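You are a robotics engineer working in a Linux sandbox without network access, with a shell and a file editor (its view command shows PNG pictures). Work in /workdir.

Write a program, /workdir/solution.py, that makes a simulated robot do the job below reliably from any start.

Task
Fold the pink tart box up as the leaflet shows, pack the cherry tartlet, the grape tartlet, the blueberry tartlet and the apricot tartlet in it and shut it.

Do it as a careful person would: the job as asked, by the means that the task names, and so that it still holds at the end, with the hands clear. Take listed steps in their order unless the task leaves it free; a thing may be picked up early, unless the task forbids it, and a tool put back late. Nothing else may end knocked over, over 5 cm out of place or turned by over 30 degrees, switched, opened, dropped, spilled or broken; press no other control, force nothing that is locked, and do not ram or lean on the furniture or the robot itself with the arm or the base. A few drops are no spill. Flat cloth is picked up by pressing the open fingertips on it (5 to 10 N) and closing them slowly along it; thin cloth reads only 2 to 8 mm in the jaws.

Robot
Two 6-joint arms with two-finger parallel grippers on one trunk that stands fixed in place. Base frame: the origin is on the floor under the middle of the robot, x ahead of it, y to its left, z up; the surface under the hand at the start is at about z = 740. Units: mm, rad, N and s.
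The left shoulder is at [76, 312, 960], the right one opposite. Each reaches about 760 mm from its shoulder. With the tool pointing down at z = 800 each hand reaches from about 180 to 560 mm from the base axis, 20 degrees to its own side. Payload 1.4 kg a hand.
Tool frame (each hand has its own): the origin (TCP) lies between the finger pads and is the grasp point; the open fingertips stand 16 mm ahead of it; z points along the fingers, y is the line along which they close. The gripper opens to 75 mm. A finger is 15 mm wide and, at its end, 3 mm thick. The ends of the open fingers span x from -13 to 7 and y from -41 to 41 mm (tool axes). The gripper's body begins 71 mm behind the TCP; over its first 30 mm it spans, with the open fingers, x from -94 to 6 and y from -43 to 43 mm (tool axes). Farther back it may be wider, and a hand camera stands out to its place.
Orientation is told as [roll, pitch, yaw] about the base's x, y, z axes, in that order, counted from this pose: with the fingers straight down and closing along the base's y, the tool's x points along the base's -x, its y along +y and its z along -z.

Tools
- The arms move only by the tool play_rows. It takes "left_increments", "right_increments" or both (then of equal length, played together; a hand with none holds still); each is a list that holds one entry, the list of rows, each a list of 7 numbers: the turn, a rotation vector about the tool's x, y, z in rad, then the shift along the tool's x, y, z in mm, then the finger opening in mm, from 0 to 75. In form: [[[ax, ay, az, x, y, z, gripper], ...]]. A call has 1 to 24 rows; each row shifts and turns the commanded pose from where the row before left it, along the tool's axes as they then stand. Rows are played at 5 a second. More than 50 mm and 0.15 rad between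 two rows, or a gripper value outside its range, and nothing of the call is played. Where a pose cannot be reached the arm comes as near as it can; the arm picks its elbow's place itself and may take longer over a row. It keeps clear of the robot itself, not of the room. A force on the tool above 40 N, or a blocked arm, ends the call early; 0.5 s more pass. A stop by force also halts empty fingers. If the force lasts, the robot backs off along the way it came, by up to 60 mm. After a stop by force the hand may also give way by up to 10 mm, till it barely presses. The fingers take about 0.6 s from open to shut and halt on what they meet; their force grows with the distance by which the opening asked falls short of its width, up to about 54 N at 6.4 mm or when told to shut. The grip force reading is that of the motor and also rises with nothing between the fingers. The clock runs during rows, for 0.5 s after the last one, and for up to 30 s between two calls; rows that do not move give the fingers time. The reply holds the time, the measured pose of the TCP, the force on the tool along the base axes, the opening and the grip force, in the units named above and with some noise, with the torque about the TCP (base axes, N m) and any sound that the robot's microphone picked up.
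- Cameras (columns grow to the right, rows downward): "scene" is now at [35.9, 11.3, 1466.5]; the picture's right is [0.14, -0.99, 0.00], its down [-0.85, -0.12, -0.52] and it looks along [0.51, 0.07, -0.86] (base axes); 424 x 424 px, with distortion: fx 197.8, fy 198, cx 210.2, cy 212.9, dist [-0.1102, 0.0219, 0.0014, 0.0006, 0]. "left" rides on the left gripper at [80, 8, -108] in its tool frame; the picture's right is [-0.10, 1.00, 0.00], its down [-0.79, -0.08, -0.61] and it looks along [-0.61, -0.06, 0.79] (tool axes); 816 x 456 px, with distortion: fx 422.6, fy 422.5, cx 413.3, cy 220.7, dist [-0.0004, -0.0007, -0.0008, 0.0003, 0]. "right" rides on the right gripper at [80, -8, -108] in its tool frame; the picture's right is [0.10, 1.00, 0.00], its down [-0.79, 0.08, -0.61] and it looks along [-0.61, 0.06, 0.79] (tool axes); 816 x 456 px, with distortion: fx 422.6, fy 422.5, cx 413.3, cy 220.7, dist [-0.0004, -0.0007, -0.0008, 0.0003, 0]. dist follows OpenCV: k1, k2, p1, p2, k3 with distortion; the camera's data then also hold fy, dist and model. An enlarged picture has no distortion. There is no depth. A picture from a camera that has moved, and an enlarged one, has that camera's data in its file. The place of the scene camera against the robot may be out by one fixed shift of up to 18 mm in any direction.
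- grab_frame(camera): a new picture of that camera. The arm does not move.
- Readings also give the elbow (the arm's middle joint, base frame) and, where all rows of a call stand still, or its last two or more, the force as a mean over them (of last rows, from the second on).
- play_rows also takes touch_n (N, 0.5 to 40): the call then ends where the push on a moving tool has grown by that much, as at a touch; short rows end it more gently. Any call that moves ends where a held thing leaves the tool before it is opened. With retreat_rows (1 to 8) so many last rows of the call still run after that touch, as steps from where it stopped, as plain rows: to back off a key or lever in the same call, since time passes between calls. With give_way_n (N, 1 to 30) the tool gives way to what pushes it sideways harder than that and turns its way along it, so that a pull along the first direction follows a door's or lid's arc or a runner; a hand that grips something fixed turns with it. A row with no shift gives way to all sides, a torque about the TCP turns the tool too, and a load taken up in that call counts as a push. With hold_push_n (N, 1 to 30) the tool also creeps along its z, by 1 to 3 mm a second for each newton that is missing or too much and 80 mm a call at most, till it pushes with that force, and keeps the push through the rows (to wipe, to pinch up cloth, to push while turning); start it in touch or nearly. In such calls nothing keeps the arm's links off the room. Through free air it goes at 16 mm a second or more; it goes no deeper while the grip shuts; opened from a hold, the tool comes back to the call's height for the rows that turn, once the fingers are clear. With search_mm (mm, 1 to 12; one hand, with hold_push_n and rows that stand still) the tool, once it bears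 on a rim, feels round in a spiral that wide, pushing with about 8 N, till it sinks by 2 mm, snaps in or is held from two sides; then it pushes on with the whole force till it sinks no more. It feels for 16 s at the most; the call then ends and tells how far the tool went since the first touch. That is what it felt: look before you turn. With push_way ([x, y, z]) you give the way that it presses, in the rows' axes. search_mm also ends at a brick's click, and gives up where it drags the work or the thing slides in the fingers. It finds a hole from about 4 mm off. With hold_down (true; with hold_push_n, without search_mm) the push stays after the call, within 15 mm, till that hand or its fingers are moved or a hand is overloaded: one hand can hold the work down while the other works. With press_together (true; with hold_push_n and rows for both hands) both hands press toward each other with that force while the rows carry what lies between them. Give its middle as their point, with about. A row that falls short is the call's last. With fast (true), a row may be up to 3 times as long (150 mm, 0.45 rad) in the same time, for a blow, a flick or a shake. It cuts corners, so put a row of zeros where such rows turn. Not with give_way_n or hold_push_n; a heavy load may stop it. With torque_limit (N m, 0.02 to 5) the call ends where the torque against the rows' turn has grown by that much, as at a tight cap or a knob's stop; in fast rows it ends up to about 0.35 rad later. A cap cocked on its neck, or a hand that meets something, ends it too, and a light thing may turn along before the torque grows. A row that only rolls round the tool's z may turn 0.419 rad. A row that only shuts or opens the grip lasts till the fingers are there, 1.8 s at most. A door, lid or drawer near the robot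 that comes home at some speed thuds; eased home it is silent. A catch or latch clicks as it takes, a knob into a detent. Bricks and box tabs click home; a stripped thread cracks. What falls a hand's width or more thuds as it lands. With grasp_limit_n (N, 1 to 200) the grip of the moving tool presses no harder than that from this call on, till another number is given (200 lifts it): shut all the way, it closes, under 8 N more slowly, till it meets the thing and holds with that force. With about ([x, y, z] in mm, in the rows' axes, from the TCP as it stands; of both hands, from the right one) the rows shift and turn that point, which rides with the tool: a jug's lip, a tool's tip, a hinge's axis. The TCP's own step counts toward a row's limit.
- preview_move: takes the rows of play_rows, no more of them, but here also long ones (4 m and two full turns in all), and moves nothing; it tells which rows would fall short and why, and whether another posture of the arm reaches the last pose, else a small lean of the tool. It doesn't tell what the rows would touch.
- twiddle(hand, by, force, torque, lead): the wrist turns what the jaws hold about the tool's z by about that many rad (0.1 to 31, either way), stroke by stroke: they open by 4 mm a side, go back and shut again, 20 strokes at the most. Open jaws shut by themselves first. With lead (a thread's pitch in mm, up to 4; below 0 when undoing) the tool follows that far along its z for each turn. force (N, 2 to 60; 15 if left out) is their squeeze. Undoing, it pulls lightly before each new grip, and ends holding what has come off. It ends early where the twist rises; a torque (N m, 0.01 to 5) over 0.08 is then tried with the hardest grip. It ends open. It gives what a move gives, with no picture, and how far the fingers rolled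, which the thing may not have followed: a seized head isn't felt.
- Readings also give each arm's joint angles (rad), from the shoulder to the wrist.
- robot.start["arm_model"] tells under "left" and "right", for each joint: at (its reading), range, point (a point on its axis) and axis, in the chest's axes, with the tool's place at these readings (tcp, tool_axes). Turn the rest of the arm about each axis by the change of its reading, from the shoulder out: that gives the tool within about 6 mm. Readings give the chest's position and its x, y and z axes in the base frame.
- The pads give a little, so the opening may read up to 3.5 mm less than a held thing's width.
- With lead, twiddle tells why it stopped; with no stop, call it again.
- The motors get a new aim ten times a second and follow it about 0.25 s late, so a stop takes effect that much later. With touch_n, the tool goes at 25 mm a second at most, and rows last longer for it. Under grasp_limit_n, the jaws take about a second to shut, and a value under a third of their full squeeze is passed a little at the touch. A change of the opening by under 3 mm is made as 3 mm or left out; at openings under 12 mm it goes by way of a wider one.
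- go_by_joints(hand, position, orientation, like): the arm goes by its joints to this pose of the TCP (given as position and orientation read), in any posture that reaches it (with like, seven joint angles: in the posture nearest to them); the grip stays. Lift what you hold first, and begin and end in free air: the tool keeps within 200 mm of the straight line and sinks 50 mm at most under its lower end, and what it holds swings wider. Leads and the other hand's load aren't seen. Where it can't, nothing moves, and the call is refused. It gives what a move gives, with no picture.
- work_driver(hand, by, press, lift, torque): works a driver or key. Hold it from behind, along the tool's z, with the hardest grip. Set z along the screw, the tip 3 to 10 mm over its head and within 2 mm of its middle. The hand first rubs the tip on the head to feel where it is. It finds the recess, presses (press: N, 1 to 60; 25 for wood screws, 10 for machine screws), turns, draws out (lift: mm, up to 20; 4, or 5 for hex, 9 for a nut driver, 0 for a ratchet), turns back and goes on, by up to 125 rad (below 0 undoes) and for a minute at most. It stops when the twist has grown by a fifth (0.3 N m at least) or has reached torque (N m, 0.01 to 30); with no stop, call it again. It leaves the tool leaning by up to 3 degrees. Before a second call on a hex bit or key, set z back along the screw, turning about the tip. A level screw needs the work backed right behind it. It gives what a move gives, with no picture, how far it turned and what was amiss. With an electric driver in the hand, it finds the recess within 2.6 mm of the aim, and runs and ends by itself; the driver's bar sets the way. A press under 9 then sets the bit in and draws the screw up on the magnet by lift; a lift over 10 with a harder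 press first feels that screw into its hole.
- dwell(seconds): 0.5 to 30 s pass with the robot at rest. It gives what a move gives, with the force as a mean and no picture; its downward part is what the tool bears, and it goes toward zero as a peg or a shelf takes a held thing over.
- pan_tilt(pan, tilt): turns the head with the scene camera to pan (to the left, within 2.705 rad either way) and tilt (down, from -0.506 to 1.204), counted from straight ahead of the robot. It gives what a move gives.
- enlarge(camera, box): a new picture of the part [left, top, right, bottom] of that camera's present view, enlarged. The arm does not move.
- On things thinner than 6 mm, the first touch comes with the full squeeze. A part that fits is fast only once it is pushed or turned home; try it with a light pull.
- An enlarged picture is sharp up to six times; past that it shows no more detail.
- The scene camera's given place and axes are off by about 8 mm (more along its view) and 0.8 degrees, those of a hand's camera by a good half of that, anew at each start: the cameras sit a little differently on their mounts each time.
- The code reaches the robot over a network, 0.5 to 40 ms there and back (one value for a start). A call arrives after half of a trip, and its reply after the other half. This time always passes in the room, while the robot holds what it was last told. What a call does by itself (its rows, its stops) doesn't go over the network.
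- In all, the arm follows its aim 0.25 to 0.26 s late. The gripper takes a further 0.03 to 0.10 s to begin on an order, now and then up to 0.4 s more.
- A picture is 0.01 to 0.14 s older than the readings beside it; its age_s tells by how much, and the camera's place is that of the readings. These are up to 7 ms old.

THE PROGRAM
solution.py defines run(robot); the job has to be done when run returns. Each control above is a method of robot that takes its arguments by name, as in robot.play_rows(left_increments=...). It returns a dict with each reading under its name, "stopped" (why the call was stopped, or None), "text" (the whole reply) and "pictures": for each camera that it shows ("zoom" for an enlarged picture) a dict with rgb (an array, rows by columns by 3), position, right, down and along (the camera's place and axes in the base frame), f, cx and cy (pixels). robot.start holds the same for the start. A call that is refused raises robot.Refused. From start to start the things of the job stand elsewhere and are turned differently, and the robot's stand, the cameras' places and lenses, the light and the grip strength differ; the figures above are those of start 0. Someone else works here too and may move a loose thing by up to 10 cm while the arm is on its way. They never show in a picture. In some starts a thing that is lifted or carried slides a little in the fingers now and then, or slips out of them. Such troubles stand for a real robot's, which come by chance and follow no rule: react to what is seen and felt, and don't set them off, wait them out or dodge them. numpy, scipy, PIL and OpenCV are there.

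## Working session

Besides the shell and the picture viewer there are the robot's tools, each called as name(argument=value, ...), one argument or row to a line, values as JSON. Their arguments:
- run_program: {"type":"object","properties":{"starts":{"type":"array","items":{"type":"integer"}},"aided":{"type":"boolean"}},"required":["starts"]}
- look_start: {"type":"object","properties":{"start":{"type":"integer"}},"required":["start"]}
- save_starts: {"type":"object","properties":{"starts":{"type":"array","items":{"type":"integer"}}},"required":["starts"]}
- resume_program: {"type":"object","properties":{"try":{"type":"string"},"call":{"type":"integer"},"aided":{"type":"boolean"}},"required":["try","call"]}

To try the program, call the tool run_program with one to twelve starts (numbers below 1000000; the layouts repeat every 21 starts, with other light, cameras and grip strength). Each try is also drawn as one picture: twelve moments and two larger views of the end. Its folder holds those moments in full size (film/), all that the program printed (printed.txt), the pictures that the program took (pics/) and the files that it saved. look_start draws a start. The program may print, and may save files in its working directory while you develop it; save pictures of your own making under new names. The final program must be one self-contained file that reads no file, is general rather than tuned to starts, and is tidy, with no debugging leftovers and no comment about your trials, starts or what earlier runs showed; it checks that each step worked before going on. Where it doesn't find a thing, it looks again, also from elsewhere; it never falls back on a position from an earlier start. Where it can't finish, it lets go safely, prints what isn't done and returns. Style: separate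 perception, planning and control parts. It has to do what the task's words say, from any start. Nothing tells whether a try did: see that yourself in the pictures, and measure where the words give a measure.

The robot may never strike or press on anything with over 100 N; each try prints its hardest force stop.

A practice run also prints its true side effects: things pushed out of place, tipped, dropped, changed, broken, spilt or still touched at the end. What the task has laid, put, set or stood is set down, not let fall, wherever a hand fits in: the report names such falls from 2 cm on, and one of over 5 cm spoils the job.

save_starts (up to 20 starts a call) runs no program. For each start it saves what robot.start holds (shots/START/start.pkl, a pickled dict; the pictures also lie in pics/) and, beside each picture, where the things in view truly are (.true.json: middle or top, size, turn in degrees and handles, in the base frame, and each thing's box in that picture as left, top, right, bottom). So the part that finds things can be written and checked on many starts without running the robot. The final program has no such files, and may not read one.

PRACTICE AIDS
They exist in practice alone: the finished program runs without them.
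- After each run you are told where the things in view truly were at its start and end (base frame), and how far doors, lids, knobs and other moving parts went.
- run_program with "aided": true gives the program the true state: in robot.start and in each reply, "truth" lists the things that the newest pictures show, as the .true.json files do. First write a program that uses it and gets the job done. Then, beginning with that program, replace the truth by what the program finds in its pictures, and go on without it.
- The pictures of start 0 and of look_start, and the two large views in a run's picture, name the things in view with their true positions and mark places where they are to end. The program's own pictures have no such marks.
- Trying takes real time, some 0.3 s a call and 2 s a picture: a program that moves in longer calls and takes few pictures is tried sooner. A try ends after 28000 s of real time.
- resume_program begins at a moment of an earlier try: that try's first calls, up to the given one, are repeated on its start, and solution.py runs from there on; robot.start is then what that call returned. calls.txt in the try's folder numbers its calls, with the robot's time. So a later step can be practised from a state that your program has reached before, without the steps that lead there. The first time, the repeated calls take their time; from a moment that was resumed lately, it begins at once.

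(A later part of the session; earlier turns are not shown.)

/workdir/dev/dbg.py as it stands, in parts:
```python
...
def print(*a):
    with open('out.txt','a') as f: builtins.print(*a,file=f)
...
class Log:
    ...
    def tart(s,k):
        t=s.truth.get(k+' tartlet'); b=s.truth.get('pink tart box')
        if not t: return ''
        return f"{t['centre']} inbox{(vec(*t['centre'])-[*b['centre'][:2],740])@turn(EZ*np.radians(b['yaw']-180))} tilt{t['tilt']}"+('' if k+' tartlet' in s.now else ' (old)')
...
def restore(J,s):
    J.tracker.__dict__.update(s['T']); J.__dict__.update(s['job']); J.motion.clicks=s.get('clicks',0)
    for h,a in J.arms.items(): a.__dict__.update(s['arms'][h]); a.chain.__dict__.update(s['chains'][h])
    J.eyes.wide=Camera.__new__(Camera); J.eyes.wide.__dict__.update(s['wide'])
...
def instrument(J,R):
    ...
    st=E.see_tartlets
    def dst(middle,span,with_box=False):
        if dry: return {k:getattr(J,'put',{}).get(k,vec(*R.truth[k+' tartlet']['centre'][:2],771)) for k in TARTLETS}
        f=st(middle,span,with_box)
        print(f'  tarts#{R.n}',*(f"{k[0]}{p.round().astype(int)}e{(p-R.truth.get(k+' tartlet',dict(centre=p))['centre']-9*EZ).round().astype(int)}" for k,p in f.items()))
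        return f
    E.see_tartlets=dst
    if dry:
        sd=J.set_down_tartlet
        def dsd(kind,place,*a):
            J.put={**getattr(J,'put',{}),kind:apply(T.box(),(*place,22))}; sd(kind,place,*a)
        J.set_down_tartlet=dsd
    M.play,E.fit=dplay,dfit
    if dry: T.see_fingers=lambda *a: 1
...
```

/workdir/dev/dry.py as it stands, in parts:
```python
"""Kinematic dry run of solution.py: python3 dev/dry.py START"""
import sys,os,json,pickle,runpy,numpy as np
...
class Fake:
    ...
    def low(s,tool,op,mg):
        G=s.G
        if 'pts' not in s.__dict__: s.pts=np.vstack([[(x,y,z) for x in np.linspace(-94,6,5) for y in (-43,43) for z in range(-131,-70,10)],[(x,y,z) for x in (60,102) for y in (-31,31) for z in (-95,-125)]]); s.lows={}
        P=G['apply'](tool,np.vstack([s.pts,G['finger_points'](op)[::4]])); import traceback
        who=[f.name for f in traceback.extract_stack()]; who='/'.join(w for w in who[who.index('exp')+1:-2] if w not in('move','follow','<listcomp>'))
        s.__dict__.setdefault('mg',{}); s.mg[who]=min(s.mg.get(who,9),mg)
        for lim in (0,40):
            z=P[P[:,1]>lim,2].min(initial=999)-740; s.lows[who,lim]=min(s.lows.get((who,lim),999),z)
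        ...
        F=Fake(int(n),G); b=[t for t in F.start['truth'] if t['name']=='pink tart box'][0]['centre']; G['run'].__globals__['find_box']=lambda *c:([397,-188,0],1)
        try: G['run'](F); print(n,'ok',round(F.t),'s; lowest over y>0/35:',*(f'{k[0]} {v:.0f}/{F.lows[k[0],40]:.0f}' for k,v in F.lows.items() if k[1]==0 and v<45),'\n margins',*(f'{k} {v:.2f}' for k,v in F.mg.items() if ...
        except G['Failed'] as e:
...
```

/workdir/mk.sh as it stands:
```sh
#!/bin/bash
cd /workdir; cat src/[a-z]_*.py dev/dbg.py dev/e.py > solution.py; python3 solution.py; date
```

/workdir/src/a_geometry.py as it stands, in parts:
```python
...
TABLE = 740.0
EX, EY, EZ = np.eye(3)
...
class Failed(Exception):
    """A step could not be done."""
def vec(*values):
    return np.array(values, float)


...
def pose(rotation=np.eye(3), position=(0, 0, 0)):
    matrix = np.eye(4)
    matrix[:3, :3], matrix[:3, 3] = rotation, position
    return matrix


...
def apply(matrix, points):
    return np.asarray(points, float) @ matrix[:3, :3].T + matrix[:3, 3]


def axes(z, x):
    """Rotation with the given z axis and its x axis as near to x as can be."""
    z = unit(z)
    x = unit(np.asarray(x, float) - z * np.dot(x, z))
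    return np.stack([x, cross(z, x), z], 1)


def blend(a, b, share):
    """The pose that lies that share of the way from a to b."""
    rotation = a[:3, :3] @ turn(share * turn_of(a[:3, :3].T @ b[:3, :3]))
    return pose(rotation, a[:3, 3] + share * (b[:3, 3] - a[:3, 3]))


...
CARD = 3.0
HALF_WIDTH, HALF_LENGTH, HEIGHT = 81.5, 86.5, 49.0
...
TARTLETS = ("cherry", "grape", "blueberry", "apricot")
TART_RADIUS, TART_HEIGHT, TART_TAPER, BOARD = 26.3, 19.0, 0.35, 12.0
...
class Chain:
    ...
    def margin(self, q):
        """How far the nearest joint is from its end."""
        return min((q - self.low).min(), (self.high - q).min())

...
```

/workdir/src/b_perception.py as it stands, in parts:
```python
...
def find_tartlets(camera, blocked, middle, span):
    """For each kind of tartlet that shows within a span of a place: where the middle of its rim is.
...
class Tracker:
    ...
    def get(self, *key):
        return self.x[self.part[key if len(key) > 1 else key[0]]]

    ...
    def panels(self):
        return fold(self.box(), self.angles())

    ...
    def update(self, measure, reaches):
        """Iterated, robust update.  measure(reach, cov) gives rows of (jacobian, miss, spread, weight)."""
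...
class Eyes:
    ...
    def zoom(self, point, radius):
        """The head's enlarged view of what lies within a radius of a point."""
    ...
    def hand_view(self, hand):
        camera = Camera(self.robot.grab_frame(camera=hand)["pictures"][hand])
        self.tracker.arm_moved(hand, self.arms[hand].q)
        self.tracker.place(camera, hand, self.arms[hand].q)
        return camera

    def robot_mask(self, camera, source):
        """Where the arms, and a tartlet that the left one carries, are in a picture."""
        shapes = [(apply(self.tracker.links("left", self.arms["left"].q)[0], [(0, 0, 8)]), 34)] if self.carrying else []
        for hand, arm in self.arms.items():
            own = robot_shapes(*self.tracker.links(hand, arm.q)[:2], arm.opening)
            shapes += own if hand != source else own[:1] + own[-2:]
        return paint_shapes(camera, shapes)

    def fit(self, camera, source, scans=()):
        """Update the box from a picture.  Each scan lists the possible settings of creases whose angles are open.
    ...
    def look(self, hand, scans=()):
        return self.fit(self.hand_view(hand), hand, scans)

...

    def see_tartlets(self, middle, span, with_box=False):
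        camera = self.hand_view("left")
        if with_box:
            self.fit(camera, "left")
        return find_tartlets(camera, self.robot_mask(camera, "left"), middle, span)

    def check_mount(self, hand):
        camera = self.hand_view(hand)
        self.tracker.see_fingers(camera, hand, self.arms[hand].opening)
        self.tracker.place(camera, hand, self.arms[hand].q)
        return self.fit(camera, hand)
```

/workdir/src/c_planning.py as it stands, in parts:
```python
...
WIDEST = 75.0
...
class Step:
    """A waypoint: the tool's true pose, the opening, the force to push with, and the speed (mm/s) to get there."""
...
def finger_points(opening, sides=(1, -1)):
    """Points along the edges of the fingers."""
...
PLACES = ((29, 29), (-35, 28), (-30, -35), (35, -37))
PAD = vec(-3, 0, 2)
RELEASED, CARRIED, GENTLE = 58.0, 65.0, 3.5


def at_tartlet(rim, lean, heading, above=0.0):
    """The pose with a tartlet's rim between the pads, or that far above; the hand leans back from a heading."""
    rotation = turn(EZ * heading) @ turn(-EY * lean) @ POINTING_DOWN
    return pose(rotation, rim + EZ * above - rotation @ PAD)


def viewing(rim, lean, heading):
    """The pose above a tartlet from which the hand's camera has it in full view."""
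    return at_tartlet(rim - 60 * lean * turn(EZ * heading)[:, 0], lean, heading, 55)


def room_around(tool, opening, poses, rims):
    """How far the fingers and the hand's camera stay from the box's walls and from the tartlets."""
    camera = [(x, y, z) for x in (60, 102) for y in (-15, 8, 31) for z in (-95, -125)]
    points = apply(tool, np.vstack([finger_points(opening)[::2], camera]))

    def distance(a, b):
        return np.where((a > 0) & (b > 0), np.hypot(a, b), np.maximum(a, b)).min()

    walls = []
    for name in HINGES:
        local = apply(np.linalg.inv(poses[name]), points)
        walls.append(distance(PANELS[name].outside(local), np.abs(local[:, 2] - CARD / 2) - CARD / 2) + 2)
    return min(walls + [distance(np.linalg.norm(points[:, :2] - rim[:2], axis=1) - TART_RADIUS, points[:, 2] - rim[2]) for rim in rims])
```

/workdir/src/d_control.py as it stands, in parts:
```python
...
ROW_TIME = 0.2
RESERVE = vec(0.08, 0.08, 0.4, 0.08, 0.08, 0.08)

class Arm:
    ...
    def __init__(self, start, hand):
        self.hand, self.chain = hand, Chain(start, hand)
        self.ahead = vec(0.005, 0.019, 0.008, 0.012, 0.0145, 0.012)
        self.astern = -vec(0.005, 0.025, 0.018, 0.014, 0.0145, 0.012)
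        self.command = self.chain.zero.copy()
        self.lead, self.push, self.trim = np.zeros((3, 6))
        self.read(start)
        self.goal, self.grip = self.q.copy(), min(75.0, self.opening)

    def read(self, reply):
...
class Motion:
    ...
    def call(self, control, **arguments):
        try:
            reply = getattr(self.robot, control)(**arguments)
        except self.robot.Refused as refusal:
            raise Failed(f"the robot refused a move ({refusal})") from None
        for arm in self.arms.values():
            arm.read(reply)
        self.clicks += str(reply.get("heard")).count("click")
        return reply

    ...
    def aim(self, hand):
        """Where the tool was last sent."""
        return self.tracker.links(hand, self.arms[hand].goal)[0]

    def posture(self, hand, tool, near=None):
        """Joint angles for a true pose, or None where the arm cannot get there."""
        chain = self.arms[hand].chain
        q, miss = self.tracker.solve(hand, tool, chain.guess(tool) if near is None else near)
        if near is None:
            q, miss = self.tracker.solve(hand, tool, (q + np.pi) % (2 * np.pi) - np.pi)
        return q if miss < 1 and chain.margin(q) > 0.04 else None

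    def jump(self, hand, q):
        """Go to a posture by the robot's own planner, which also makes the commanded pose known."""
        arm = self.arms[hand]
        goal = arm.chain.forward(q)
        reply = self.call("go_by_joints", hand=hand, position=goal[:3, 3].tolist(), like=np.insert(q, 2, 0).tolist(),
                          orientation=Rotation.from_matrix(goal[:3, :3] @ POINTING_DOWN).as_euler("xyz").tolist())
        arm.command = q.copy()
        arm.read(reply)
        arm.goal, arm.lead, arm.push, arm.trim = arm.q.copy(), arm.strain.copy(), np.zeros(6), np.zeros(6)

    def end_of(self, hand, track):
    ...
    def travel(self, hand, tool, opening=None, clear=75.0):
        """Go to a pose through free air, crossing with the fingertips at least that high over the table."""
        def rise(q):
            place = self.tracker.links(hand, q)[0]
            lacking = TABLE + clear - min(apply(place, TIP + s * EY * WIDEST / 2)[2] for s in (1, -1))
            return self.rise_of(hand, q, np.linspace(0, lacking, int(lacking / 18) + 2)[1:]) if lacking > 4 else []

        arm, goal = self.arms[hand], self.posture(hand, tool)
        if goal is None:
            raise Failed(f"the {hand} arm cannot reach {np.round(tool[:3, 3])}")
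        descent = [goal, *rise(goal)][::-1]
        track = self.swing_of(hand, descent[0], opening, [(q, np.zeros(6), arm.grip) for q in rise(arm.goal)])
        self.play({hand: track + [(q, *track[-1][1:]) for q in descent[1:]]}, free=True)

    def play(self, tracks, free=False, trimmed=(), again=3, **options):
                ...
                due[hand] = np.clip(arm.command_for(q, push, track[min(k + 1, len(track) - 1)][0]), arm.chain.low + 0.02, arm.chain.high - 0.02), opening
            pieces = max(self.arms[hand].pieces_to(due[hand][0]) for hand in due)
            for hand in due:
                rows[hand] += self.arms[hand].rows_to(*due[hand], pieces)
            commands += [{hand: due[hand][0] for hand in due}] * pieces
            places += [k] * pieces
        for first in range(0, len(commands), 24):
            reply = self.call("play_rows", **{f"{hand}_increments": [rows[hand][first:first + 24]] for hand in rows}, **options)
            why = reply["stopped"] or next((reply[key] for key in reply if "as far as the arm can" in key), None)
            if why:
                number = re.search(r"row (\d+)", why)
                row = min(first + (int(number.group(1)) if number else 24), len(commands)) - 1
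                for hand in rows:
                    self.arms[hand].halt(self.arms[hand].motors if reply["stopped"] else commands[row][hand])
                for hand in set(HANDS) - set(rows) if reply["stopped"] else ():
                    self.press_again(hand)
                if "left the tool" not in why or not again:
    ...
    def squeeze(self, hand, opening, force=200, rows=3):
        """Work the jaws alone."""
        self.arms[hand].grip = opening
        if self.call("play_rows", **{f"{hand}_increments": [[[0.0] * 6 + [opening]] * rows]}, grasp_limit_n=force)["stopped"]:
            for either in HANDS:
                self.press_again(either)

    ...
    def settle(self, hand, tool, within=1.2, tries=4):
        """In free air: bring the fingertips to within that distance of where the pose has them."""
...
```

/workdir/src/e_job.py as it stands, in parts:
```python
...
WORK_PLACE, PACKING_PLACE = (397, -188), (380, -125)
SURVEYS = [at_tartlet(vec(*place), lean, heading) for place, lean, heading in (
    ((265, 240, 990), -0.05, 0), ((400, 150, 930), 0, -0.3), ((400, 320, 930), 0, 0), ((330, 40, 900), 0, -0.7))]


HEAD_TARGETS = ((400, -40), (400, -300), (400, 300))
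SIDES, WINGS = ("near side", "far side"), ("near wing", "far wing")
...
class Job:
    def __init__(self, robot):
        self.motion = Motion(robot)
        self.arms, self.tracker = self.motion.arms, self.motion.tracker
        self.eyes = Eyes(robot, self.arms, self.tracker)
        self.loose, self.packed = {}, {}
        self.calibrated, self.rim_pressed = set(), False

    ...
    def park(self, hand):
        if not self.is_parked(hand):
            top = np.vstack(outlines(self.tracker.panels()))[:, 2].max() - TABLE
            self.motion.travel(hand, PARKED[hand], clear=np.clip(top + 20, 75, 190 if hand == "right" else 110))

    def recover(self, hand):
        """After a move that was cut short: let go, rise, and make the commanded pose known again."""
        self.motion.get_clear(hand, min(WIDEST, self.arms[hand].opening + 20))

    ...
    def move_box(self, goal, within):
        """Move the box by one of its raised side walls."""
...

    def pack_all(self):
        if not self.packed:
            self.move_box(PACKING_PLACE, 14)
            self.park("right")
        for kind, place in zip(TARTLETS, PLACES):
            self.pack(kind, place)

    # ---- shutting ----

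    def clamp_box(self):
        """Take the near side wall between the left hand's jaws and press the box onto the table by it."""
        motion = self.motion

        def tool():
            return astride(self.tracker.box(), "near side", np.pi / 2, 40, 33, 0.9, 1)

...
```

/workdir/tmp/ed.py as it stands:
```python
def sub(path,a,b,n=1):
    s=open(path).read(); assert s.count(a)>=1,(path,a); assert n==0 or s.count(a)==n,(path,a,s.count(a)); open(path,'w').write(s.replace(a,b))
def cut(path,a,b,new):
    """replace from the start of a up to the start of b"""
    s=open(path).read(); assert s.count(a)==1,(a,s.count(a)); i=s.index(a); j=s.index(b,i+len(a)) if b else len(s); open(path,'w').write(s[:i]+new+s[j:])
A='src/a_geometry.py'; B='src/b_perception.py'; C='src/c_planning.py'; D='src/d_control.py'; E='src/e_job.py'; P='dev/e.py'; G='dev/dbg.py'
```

```bash
cd /workdir && python3 - <<'E'
exec(open('tmp/ed.py').read())
sub(B,'+ CLIP)','+ 8)'); sub(B,'6, SR)','6, 0.35)')
cut(B,'    def see_tartlets(self, middle, span, with_box=False):','    def check_mount','''    def see_tartlets(self, source, middle, span, with_box=False):
        camera = self.zoom(middle, span) if source == "head" else self.hand_view(source)
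        if with_box:
            self.fit(camera, source)
        return find_tartlets(camera, self.robot_mask(camera, source), middle, span)

''')
# control
sub(D,'''        self.goal, self.grip = self.q.copy(), min(75.0, self.opening)
''','''        self.goal, self.grip, self.unsure = self.q.copy(), min(WIDEST, self.opening), False
''')
sub(D,'''        for arm in self.arms.values():
            arm.read(reply)
        self.clicks''','''        for hand, arm in self.arms.items():
            arm.read(reply)
            arm.unsure |= any(key.startswith(hand) and FELL_SHORT in key for key in reply)
        self.clicks''')
sub(D,'if "as far as the arm can" in key','if FELL_SHORT in key')
sub(D,'RESERVE = vec(','FELL_SHORT = "as far as the arm can"\nRESERVE = vec(')
sub(D,'''        arm.command = q.copy()
        arm.read(reply)
        arm.goal, arm.lead, arm.push, arm.trim = arm.q.copy(), arm.strain.copy(), np.zeros(6), np.zeros(6)
''','''        arm.command, arm.unsure = q.copy(), False
        arm.read(reply)
        arm.goal, arm.lead, arm.push, arm.trim = arm.q.copy(), arm.strain.copy(), np.zeros(6), np.zeros(6)

    def regain(self, hand):
        """In free air: make the commanded pose known again, if the robot has changed it."""
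        if self.arms[hand].unsure:
            self.jump(hand, self.arms[hand].goal)
''')
sub(D,'''        descent = [goal, *rise(goal)][::-1]
''','''        self.regain(hand)
        descent = [goal, *rise(goal)][::-1]
''')
# planning
sub(C,'''def room_around(''','''def clears_trunk(tool):
    """Whether the hand's body and its camera stay ahead of the robot's trunk."""
    return apply(tool, HAND_HULL)[:, 0].min() > TRUNK_FRONT


def room_around(''')
sub(C,'''    camera = [(x, y, z) for x in (60, 102) for y in (-15, 8, 31) for z in (-95, -125)]
    points = apply(tool, np.vstack([finger_points(opening)[::2], camera]))
''','''    points = apply(tool, np.vstack([finger_points(opening)[::2], HAND_CAMERA]))
''')
sub(C,'''RELEASED, CARRIED, GENTLE = 58.0, 65.0, 3.5
''','''RELEASED, CARRIED, GENTLE = 58.0, 65.0, 3.5
HAND_CAMERA = [(x, y, z) for x in (60, 102) for y in (-15, 8, 31) for z in (-95, -125)]
HAND_HULL = HAND_CAMERA + [(102, y, -145) for y in (-15, 31)] + [(x, y, z) for x in (-94, 0) for y in (-82, 82) for z in (-95, -110)]
TRUNK_FRONT = 158.0
''')
# job
cut(E,'SURVEYS = [','HEAD_TARGETS','''SURVEYS = [at_tartlet(vec(*place), lean, heading) for place, lean, heading in (
    ((265, 240, 990), -0.05, 0), ((330, 180, 980), -0.05, -0.2), ((400, 150, 930), 0, -0.3), ((380, 330, 960), 0, 0), ((330, 40, 900), 0, -0.7))]
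''')
sub(E,'self.loose, self.packed = {}, {}','self.loose, self.packed, self.vacated = {}, {}, []')
cut(E,'    def see_tartlets(self, middle','    # ---- shutting','''    def see_tartlets(self, source, middle, span, with_box=False):
        """Note the tartlets that a camera shows within a span of a place; those in the box, in its axes."""
        found = self.eyes.see_tartlets(source, middle, span, with_box)
        for kind, rim in found.items():
            self.loose.pop(kind, None)
            self.packed.pop(kind, None)
            inside = apply(np.linalg.inv(self.tracker.box()), rim)
            if np.abs(inside[:2]).max() < HALF_WIDTH - 18:
                self.packed[kind] = inside
            else:
                self.loose[kind] = rim
        return found

    def search_for(self, kind, hand_first):
        def from_head():
            self.park("left")
            return any(kind in self.see_tartlets("head", middle, span) for middle, span in ((vec(430, 240, TABLE), 300), (box[:3, 3], 220)))

        def from_hand():
            for view in (viewing(apply(box, (0, 0, 70)), 0.5, -0.9), *SURVEYS):
                self.motion.travel("left", view, WIDEST, 110)
                if kind in self.see_tartlets("left", vec(420, 100), 400):
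                    return True
            return False

        box = self.tracker.box()
        if not (from_hand() or from_head() if hand_first else from_head() or from_hand()):
            raise Failed("it was not found")

    def ways_to(self, rim, lean, opening, kind):
        """For each heading at which the left hand can lean so over a tartlet: the room that it has there."""
        chain, poses = self.arms["left"].chain, self.tracker.panels()
        rims = {**self.loose, **{other: apply(poses["base"], place) for other, place in self.packed.items()}}
        others = [place for other, place in rims.items() if other != kind]
        straight, ways = np.arctan2(*(rim - chain.points[0])[1::-1]), {}
        for heading in straight + np.arange(-1.5, 1.51, 0.15):
            tools = at_tartlet(rim, lean, heading), at_tartlet(rim, lean, heading, CARRIED), viewing(rim, lean, heading)
            postures = (self.motion.posture("left", tool) for tool in tools)
            if all(map(clears_trunk, tools)) and all(q is not None and chain.margin(q) > 0.12 and q[2] > 0.45 for q in postures):
                ways[heading] = min(room_around(tools[0], opening, poses, others), 10) - abs(heading - straight)
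        return ways

    def choose_grasp(self, kind, goal):
        """The hand's lean, and its headings when it takes a tartlet and when it sets it down; None if there is no way."""
        choices = []
        for lean in np.arange(-0.4, 0.66, 0.08):
            setting = self.ways_to(goal, lean, RELEASED, kind)
            taking = setting and self.ways_to(self.loose[kind], lean, 70, kind)
            if taking:
                room = min(max(taking.values()), max(setting.values()))
                choices.append((room - 4 * abs(lean), lean, max(taking, key=taking.get), max(setting, key=setting.get)))
        print('  grasp', kind, choices and np.round(max(choices), 2))
        return max(choices)[1:] if choices else None

    def choose_move(self, kind, place):
        """Where a tartlet goes next, and with which grasp: to its place in the box, or first to where another one stood."""
        def in_box():
            return apply(self.tracker.box(), (*place, CARD + TART_HEIGHT))

        free = [spot for spot in self.vacated if all(np.linalg.norm(spot - rim) > 65 for rim in self.loose.values())]
        for goal in (in_box, *(spot.copy for spot in sorted(free, key=lambda spot: abs(spot[0] - 400)))):
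            grasp = self.choose_grasp(kind, goal())
            if grasp:
                return goal, *grasp
        raise Failed("it is out of reach")

    def holds_tartlet(self):
        return self.eyes.carrying and 36 < self.arms["left"].opening < 50

    def take_tartlet(self, kind, lean, heading):
        """Returns whether the tartlet was where it had been seen, and is now held."""
        motion, arm, expected = self.motion, self.arms["left"], self.loose.pop(kind)
        motion.travel("left", viewing(expected, lean, heading), WIDEST)
        for above, span, within in ((24, 140, 28), (0, 60, 8)):
            seen = kind in self.see_tartlets("left", expected, span) and kind in self.loose
            if not seen or np.linalg.norm(self.loose[kind][:2] - expected[:2]) > within or not clears_trunk(at_tartlet(self.loose[kind] + 6 * EX, lean, heading)):
                return False
            expected = self.loose[kind]
            motion.move("left", Step(at_tartlet(expected, lean, heading, above), 72, speed=50))
            motion.settle("left", at_tartlet(expected, lean, heading, above), 1.5, 2)
        motion.squeeze("left", RELEASED)
        for above in (0, 2.5, 5):
            if above:
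                motion.move("left", Step(at_tartlet(expected, lean, heading, above), rows=2))
            for _ in range(5):
                before = arm.opening
                motion.squeeze("left", 0, GENTLE, 7)
                if before - arm.opening < 0.7:
                    break
            print('  held', arm.opening, arm.grip_force, self.R.tart(kind))
            if arm.opening < 47.5:
                break
        self.vacated.append(self.loose.pop(kind))
        self.eyes.carrying = True
        if not self.holds_tartlet():
            raise Failed("the fingers did not close on it")
        return True

    def set_down_tartlet(self, goal, lean, heading):
        """Carry the held tartlet low over the table to where goal tells its rim is to be, and let go of it there."""
        motion = self.motion

        def over_goal(above):
            return at_tartlet(goal(), lean, heading, above)

        lifted, hover = pose(position=EZ * 34) @ motion.aim("left"), over_goal(CARRIED)
        way = np.linalg.norm((hover - lifted)[:2, 3]) + 1
        motion.move("left", Step(lifted, speed=50))
        motion.regain("left")
        motion.move("left", Step(pose(position=-EZ * 10) @ blend(lifted, hover, max(1 - 170 / way, 0)), speed=110),
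                    Step(pose(position=EZ * 4) @ blend(hover, pose(lifted[:3, :3], (*lifted[:2, 3], hover[2, 3])), min(130 / way, 1))), Step(hover, speed=80))
        if not self.holds_tartlet():
            raise Failed("it slipped out of the fingers")
        self.eyes.look("left")
        print('  over', self.R.tart(self.kind))
        motion.move("left", Step(over_goal(24), speed=50))
        motion.settle("left", over_goal(24), 1.5, 3)
        motion.move("left", Step(over_goal(1), speed=30))
        motion.settle("left", over_goal(-1), 2, 2)
        print('  down', self.R.tart(self.kind))
        motion.squeeze("left", RELEASED, GENTLE, 4)
        self.eyes.carrying = False
        motion.move("left", Step(over_goal(25), speed=40), Step(over_goal(55), speed=70),
                    Step(viewing(goal() + 10 * EZ, lean, heading), WIDEST), grasp_limit_n=200)
        self.see_tartlets("left", goal(), 110, with_box=True)
        print('  set', self.R.tart(self.kind))

    def move_tartlet(self, kind, goal, lean, taking, setting):
        """Take a tartlet and set it down; if that is cut short twice, put it back."""
        self.kind = kind
        if not self.take_tartlet(kind, lean, taking):
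            return self.motion.squeeze("left", 72)
        for place, heading in ((goal, setting), (goal, setting), (self.vacated[-1].copy, taking)):
            try:
                return self.set_down_tartlet(place, lean, heading)
            except Failed as trouble:
                if not self.holds_tartlet():
                    raise
                print(f"Carrying the {kind} tartlet: {trouble}.")
        raise Failed("it could not be set down")

    def pack(self, kind, place):
        for attempt in range(7):
            if kind not in self.loose and kind not in self.packed:
                self.search_for(kind, hand_first=attempt % 3 == 2)
            if kind in self.packed:
                return
            move = self.choose_move(kind, place)
            try:
                self.move_tartlet(kind, *move)
            except Failed as trouble:
                print(f"Moving the {kind} tartlet: {trouble}.")
                self.loose.pop(kind, None)
                self.eyes.carrying = False
                self.recover("left")

    def pack_all(self):
        if not self.packed:
            self.move_box(PACKING_PLACE, 14)
            self.park("right")
        for kind, place in zip(TARTLETS, PLACES):
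            try:
                self.pack(kind, place)
            except Failed as trouble:
                print(f"Packing the {kind} tartlet: {trouble}.")
                self.loose.pop(kind, None)

''')
# dev
cut(G,'    def dst(middle,span,with_box=False):','    M.play,E.fit=dplay,dfit','''    def dst(source,middle,span,with_box=False):
        if dry: return {k:getattr(J,'put',{}).get(k,vec(*R.truth[k+' tartlet']['centre'][:2],771)) for k in TARTLETS}
        f=st(source,middle,span,with_box)
        print(f'  tarts#{R.n} {source[0]}',*(f"{k[0]}{p.round().astype(int)}e{(p-R.truth.get(k+' tartlet',dict(centre=p))['centre']-9*EZ).round().astype(int)}" for k,p in f.items()))
        return f
    E.see_tartlets=dst
    if dry:
        sd=J.set_down_tartlet
        def dsd(goal,*a):
            J.put={**getattr(J,'put',{}),J.kind:goal()}; sd(goal,*a)
        J.set_down_tartlet=dsd
''')
sub(G,"    for h,a in J.arms.items(): a.__dict__.update(s['arms'][h])","    J.__dict__.setdefault('vacated',[])\n    for h,a in J.arms.items(): a.__dict__.update(s['arms'][h])")
sub('dev/dry.py',"        s.__dict__.setdefault('mg',{});","        s.__dict__.setdefault('tk',{}); s.tk[who]=min(s.tk.get(who,999),G['apply'](tool,G['HAND_HULL'])[:,0].min())\n        s.__dict__.setdefault('mg',{});")
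sub('dev/dry.py',"if v<0.15))","if v<0.15),'\\n trunk',*(f'{k} {v:.0f}' for k,v in F.tk.items() if v<158)); os.system(\"grep 'grasp\\|Packing\\|Moving' out.txt\")")
E
./mk.sh && python3 dev/dry.py 4 11 12 14 2>&1 | cut -c1-700
```

```text
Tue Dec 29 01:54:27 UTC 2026
/workdir/dev/dry.py:52: SyntaxWarning: invalid escape sequence '\|'
  try: G['run'](F); print(n,'ok',round(F.t),'s; lowest over y>0/35:',*(f'{k[0]} {v:.0f}/{F.lows[k[0],40]:.0f}' for k,v in F.lows.items() if k[1]==0 and v<45),'\n margins',*(f'{k} {v:.2f}' for k,v in F.mg.items() if v<0.15),'\n trunk',*(f'{k} {v:.0f}' for k,v in F.tk.items() if v<158)); os.system("grep 'grasp\|Packing\|Moving' out.txt")
  grasp cherry [ 8.44  0.24 -0.3  -1.45]
  grasp grape [ 8.47  0.08 -0.25 -0.65]
  grasp blueberry [ 7.65  0.4  -0.58 -1.76]
  grasp apricot [ 7.31  0.48 -1.06 -0.77]
  grasp cherry [ 8.44  0.24 -0.15 -1.45]
  grasp grape [ 8.47  0.08 -0.62 -0.65]
  grasp blueberry [ 7.65  0.4  -0.8  -1.76]
  grasp apricot []
  grasp apricot [ 8.91 -0.16 -0.97 -0.15]
  grasp apricot [ 7.31  0.48 -0.3  -0.77]
  grasp cherry [ 7.63  0.48 -0.24 -1.3 ]
  grasp grape [ 7.15  0.4  -0.09  0.25]
  grasp blueberry [ 7.65  0.4  -0.31 -1.76]
  grasp apricot [ 7.31  0.48 -0.14 -0.77]
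  grasp cherry [ 8.44  0.24 -0.36 -1.45]
  grasp grape [ 8.47  0.08 -0.39 -0.65]
  grasp blueberry [ 7.65  0.4  -0.65 -1.76]
  grasp apricot [ 7.31  0.48 -1.36 -0.77]
4 ok 685 s; lowest over y>0/35: carry_out/raise_sides/hold/travel 32/54 carry_out/raise_sides/hold 26/58 carry_out/raise_sides/let_go -57/-36 carry_out/raise_front 19/38 carry_out/lock_front/roll_front 38/43 carry_out/pack_all/pack/move_tartlet/take_tartlet 16/16 carry_out/pack_all/pack/move_tartlet/dsd/set_down_tartlet 24/24 carry_out/shut/lower_lid/clamp_box 25/25 carry_out/shut/lower_lid/unclamp_box 13/13 
 margins carry_out/pack_all/move_box 0.13 carry_out/pack_all/move_box/leave_side 0.13 
 trunk carry_out/get_ready/calibrate/travel 132 carry_out/get_ready/park/travel 114 carry_out/survey/park/travel 114 carry_out/raise_sides/hold/travel 141 carry_out/raise_sides/crease/travel 133 carry_out/raise_sides/crease/prise/leave 134 carry_out/raise_sides/park/travel 114 carry_out/turn_front_ears/grip_side/travel 130 carry_out/turn_front_ears/turn_ear/travel 142 carry_out/raise_front/grip_side/travel 121 carry_out/raise_front/look_at_start/travel 138 carry_out/lock_front/roll_front/hold/travel 143 carry_out/lock_front/roll_front/look_at_start/travel 142 carry_out/lock_front/survey/park/travel 114 carry_out/lock_front/press_rim/travel 141 carry_out/turn_back_ears/hold/travel 143 carry_o
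11 ok 709 s; lowest over y>0/35: carry_out/raise_sides/hold/travel 32/54 carry_out/raise_sides/hold 26/58 carry_out/raise_sides/let_go -57/-36 carry_out/raise_front 19/38 carry_out/lock_front/roll_front 38/43 carry_out/pack_all/pack/move_tartlet/take_tartlet 16/16 carry_out/pack_all/pack/move_tartlet/dsd/set_down_tartlet 19/19 carry_out/shut/lower_lid/clamp_box 25/25 carry_out/shut/lower_lid/unclamp_box 13/13 
 margins carry_out/pack_all/move_box 0.13 carry_out/pack_all/move_box/leave_side 0.13 
 trunk carry_out/get_ready/calibrate/travel 132 carry_out/get_ready/park/travel 114 carry_out/survey/park/travel 114 carry_out/raise_sides/hold/travel 141 carry_out/raise_sides/crease/travel 133 carry_out/raise_sides/crease/prise/leave 134 carry_out/raise_sides/park/travel 114 carry_out/turn_front_ears/grip_side/travel 130 carry_out/turn_front_ears/turn_ear/travel 142 carry_out/raise_front/grip_side/travel 121 carry_out/raise_front/look_at_start/travel 138 carry_out/lock_front/roll_front/hold/travel 143 carry_out/lock_front/roll_front/look_at_start/travel 142 carry_out/lock_front/survey/park/travel 114 carry_out/lock_front/press_rim/travel 141 carry_out/turn_back_ears/hold/travel 143 carry_o
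12 ok 689 s; lowest over y>0/35: carry_out/raise_sides/hold/travel 32/54 carry_out/raise_sides/hold 26/58 carry_out/raise_sides/let_go -57/-36 carry_out/raise_front 19/38 carry_out/lock_front/roll_front 38/43 carry_out/pack_all/pack/move_tartlet/take_tartlet 16/16 carry_out/pack_all/pack/move_tartlet/dsd/set_down_tartlet 24/24 carry_out/shut/lower_lid/clamp_box 25/25 carry_out/shut/lower_lid/unclamp_box 13/13 
 margins carry_out/pack_all/move_box 0.13 carry_out/pack_all/move_box/leave_side 0.13 
 trunk carry_out/get_ready/calibrate/travel 132 carry_out/get_ready/park/travel 114 carry_out/survey/park/travel 114 carry_out/raise_sides/hold/travel 141 carry_out/raise_sides/crease/travel 133 carry_out/raise_sides/crease/prise/leave 134 carry_out/raise_sides/park/travel 114 carry_out/turn_front_ears/grip_side/travel 130 carry_out/turn_front_ears/turn_ear/travel 142 carry_out/raise_front/grip_side/travel 121 carry_out/raise_front/look_at_start/travel 138 carry_out/lock_front/roll_front/hold/travel 143 carry_out/lock_front/roll_front/look_at_start/travel 142 carry_out/lock_front/survey/park/travel 114 carry_out/lock_front/press_rim/travel 141 carry_out/turn_back_ears/hold/travel 143 carry_o
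14 ok 685 s; lowest over y>0/35: carry_out/raise_sides/hold/travel 32/54 carry_out/raise_sides/hold 26/58 carry_out/raise_sides/let_go -57/-36 carry_out/raise_front 19/38 carry_out/lock_front/roll_front 38/43 carry_out/pack_all/pack/move_tartlet/take_tartlet 16/16 carry_out/pack_all/pack/move_tartlet/dsd/set_down_tartlet 24/24 carry_out/shut/lower_lid/clamp_box 25/25 carry_out/shut/lower_lid/unclamp_box 13/13 
 margins carry_out/pack_all/move_box 0.13 carry_out/pack_all/move_box/leave_side 0.13 
 trunk carry_out/get_ready/calibrate/travel 132 carry_out/get_ready/park/travel 114 carry_out/survey/park/travel 114 carry_out/raise_sides/hold/travel 141 carry_out/raise_sides/crease/travel 133 carry_out/raise_sides/crease/prise/leave 134 carry_out/raise_sides/park/travel 114 carry_out/turn_front_ears/grip_side/travel 130 carry_out/turn_front_ears/turn_ear/travel 142 carry_out/raise_front/grip_side/travel 121 carry_out/raise_front/look_at_start/travel 138 carry_out/lock_front/roll_front/hold/travel 143 carry_out/lock_front/roll_front/look_at_start/travel 142 carry_out/lock_front/survey/park/travel 114 carry_out/lock_front/press_rim/travel 141 carry_out/turn_back_ears/hold/travel 143 carry_o
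```

```bash
cd /workdir && sed -i "s/for k,v in F.tk.items() if v<158/for k,v in F.tk.items() if v<165 and 'pack' in k/; s/grep 'grasp\\\\|Packing\\\\|Moving'/grep -E 'grasp|Packing|Moving'/" dev/dry.py && python3 dev/dry.py 11 14 7 2>&1 | grep -v "^. *ok\|margins" | cut -c1-400 | grep -v " ok "
```

```text
  grasp cherry [ 8.44  0.24 -0.15 -1.45]
  grasp grape [ 8.47  0.08 -0.62 -0.65]
  grasp blueberry [ 7.65  0.4  -0.8  -1.76]
  grasp apricot []
  grasp apricot [ 8.91 -0.16 -0.97 -0.15]
  grasp apricot [ 7.31  0.48 -0.3  -0.77]
  grasp cherry [ 8.44  0.24 -0.36 -1.45]
  grasp grape [ 8.47  0.08 -0.39 -0.65]
  grasp blueberry [ 7.65  0.4  -0.65 -1.76]
  grasp apricot [ 7.31  0.48 -1.36 -0.77]
  grasp cherry [ 8.44  0.24 -0.37 -1.45]
  grasp grape [ 8.47  0.08 -0.11 -0.65]
  grasp blueberry [ 7.65  0.4  -1.06 -1.76]
  grasp apricot [ 7.18  0.48 -0.98 -0.77]
 trunk carry_out/pack_all/move_box/grip_side/travel 122 carry_out/pack_all/move_box/travel 162 carry_out/pack_all/park/travel 114 carry_out/pack_all/pack/move_tartlet/take_tartlet/travel 135 carry_out/pack_all/pack/move_tartlet/take_tartlet 163 carry_out/pack_all/pack/move_tartlet/dsd/set_down_tartlet 163
 trunk carry_out/pack_all/move_box/grip_side/travel 122 carry_out/pack_all/move_box/travel 162 carry_out/pack_all/park/travel 114 carry_out/pack_all/pack/move_tartlet/take_tartlet/travel 139
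 trunk carry_out/pack_all/move_box/grip_side/travel 122 carry_out/pack_all/move_box/travel 162 carry_out/pack_all/park/travel 114 carry_out/pack_all/pack/move_tartlet/take_tartlet/travel 138
```

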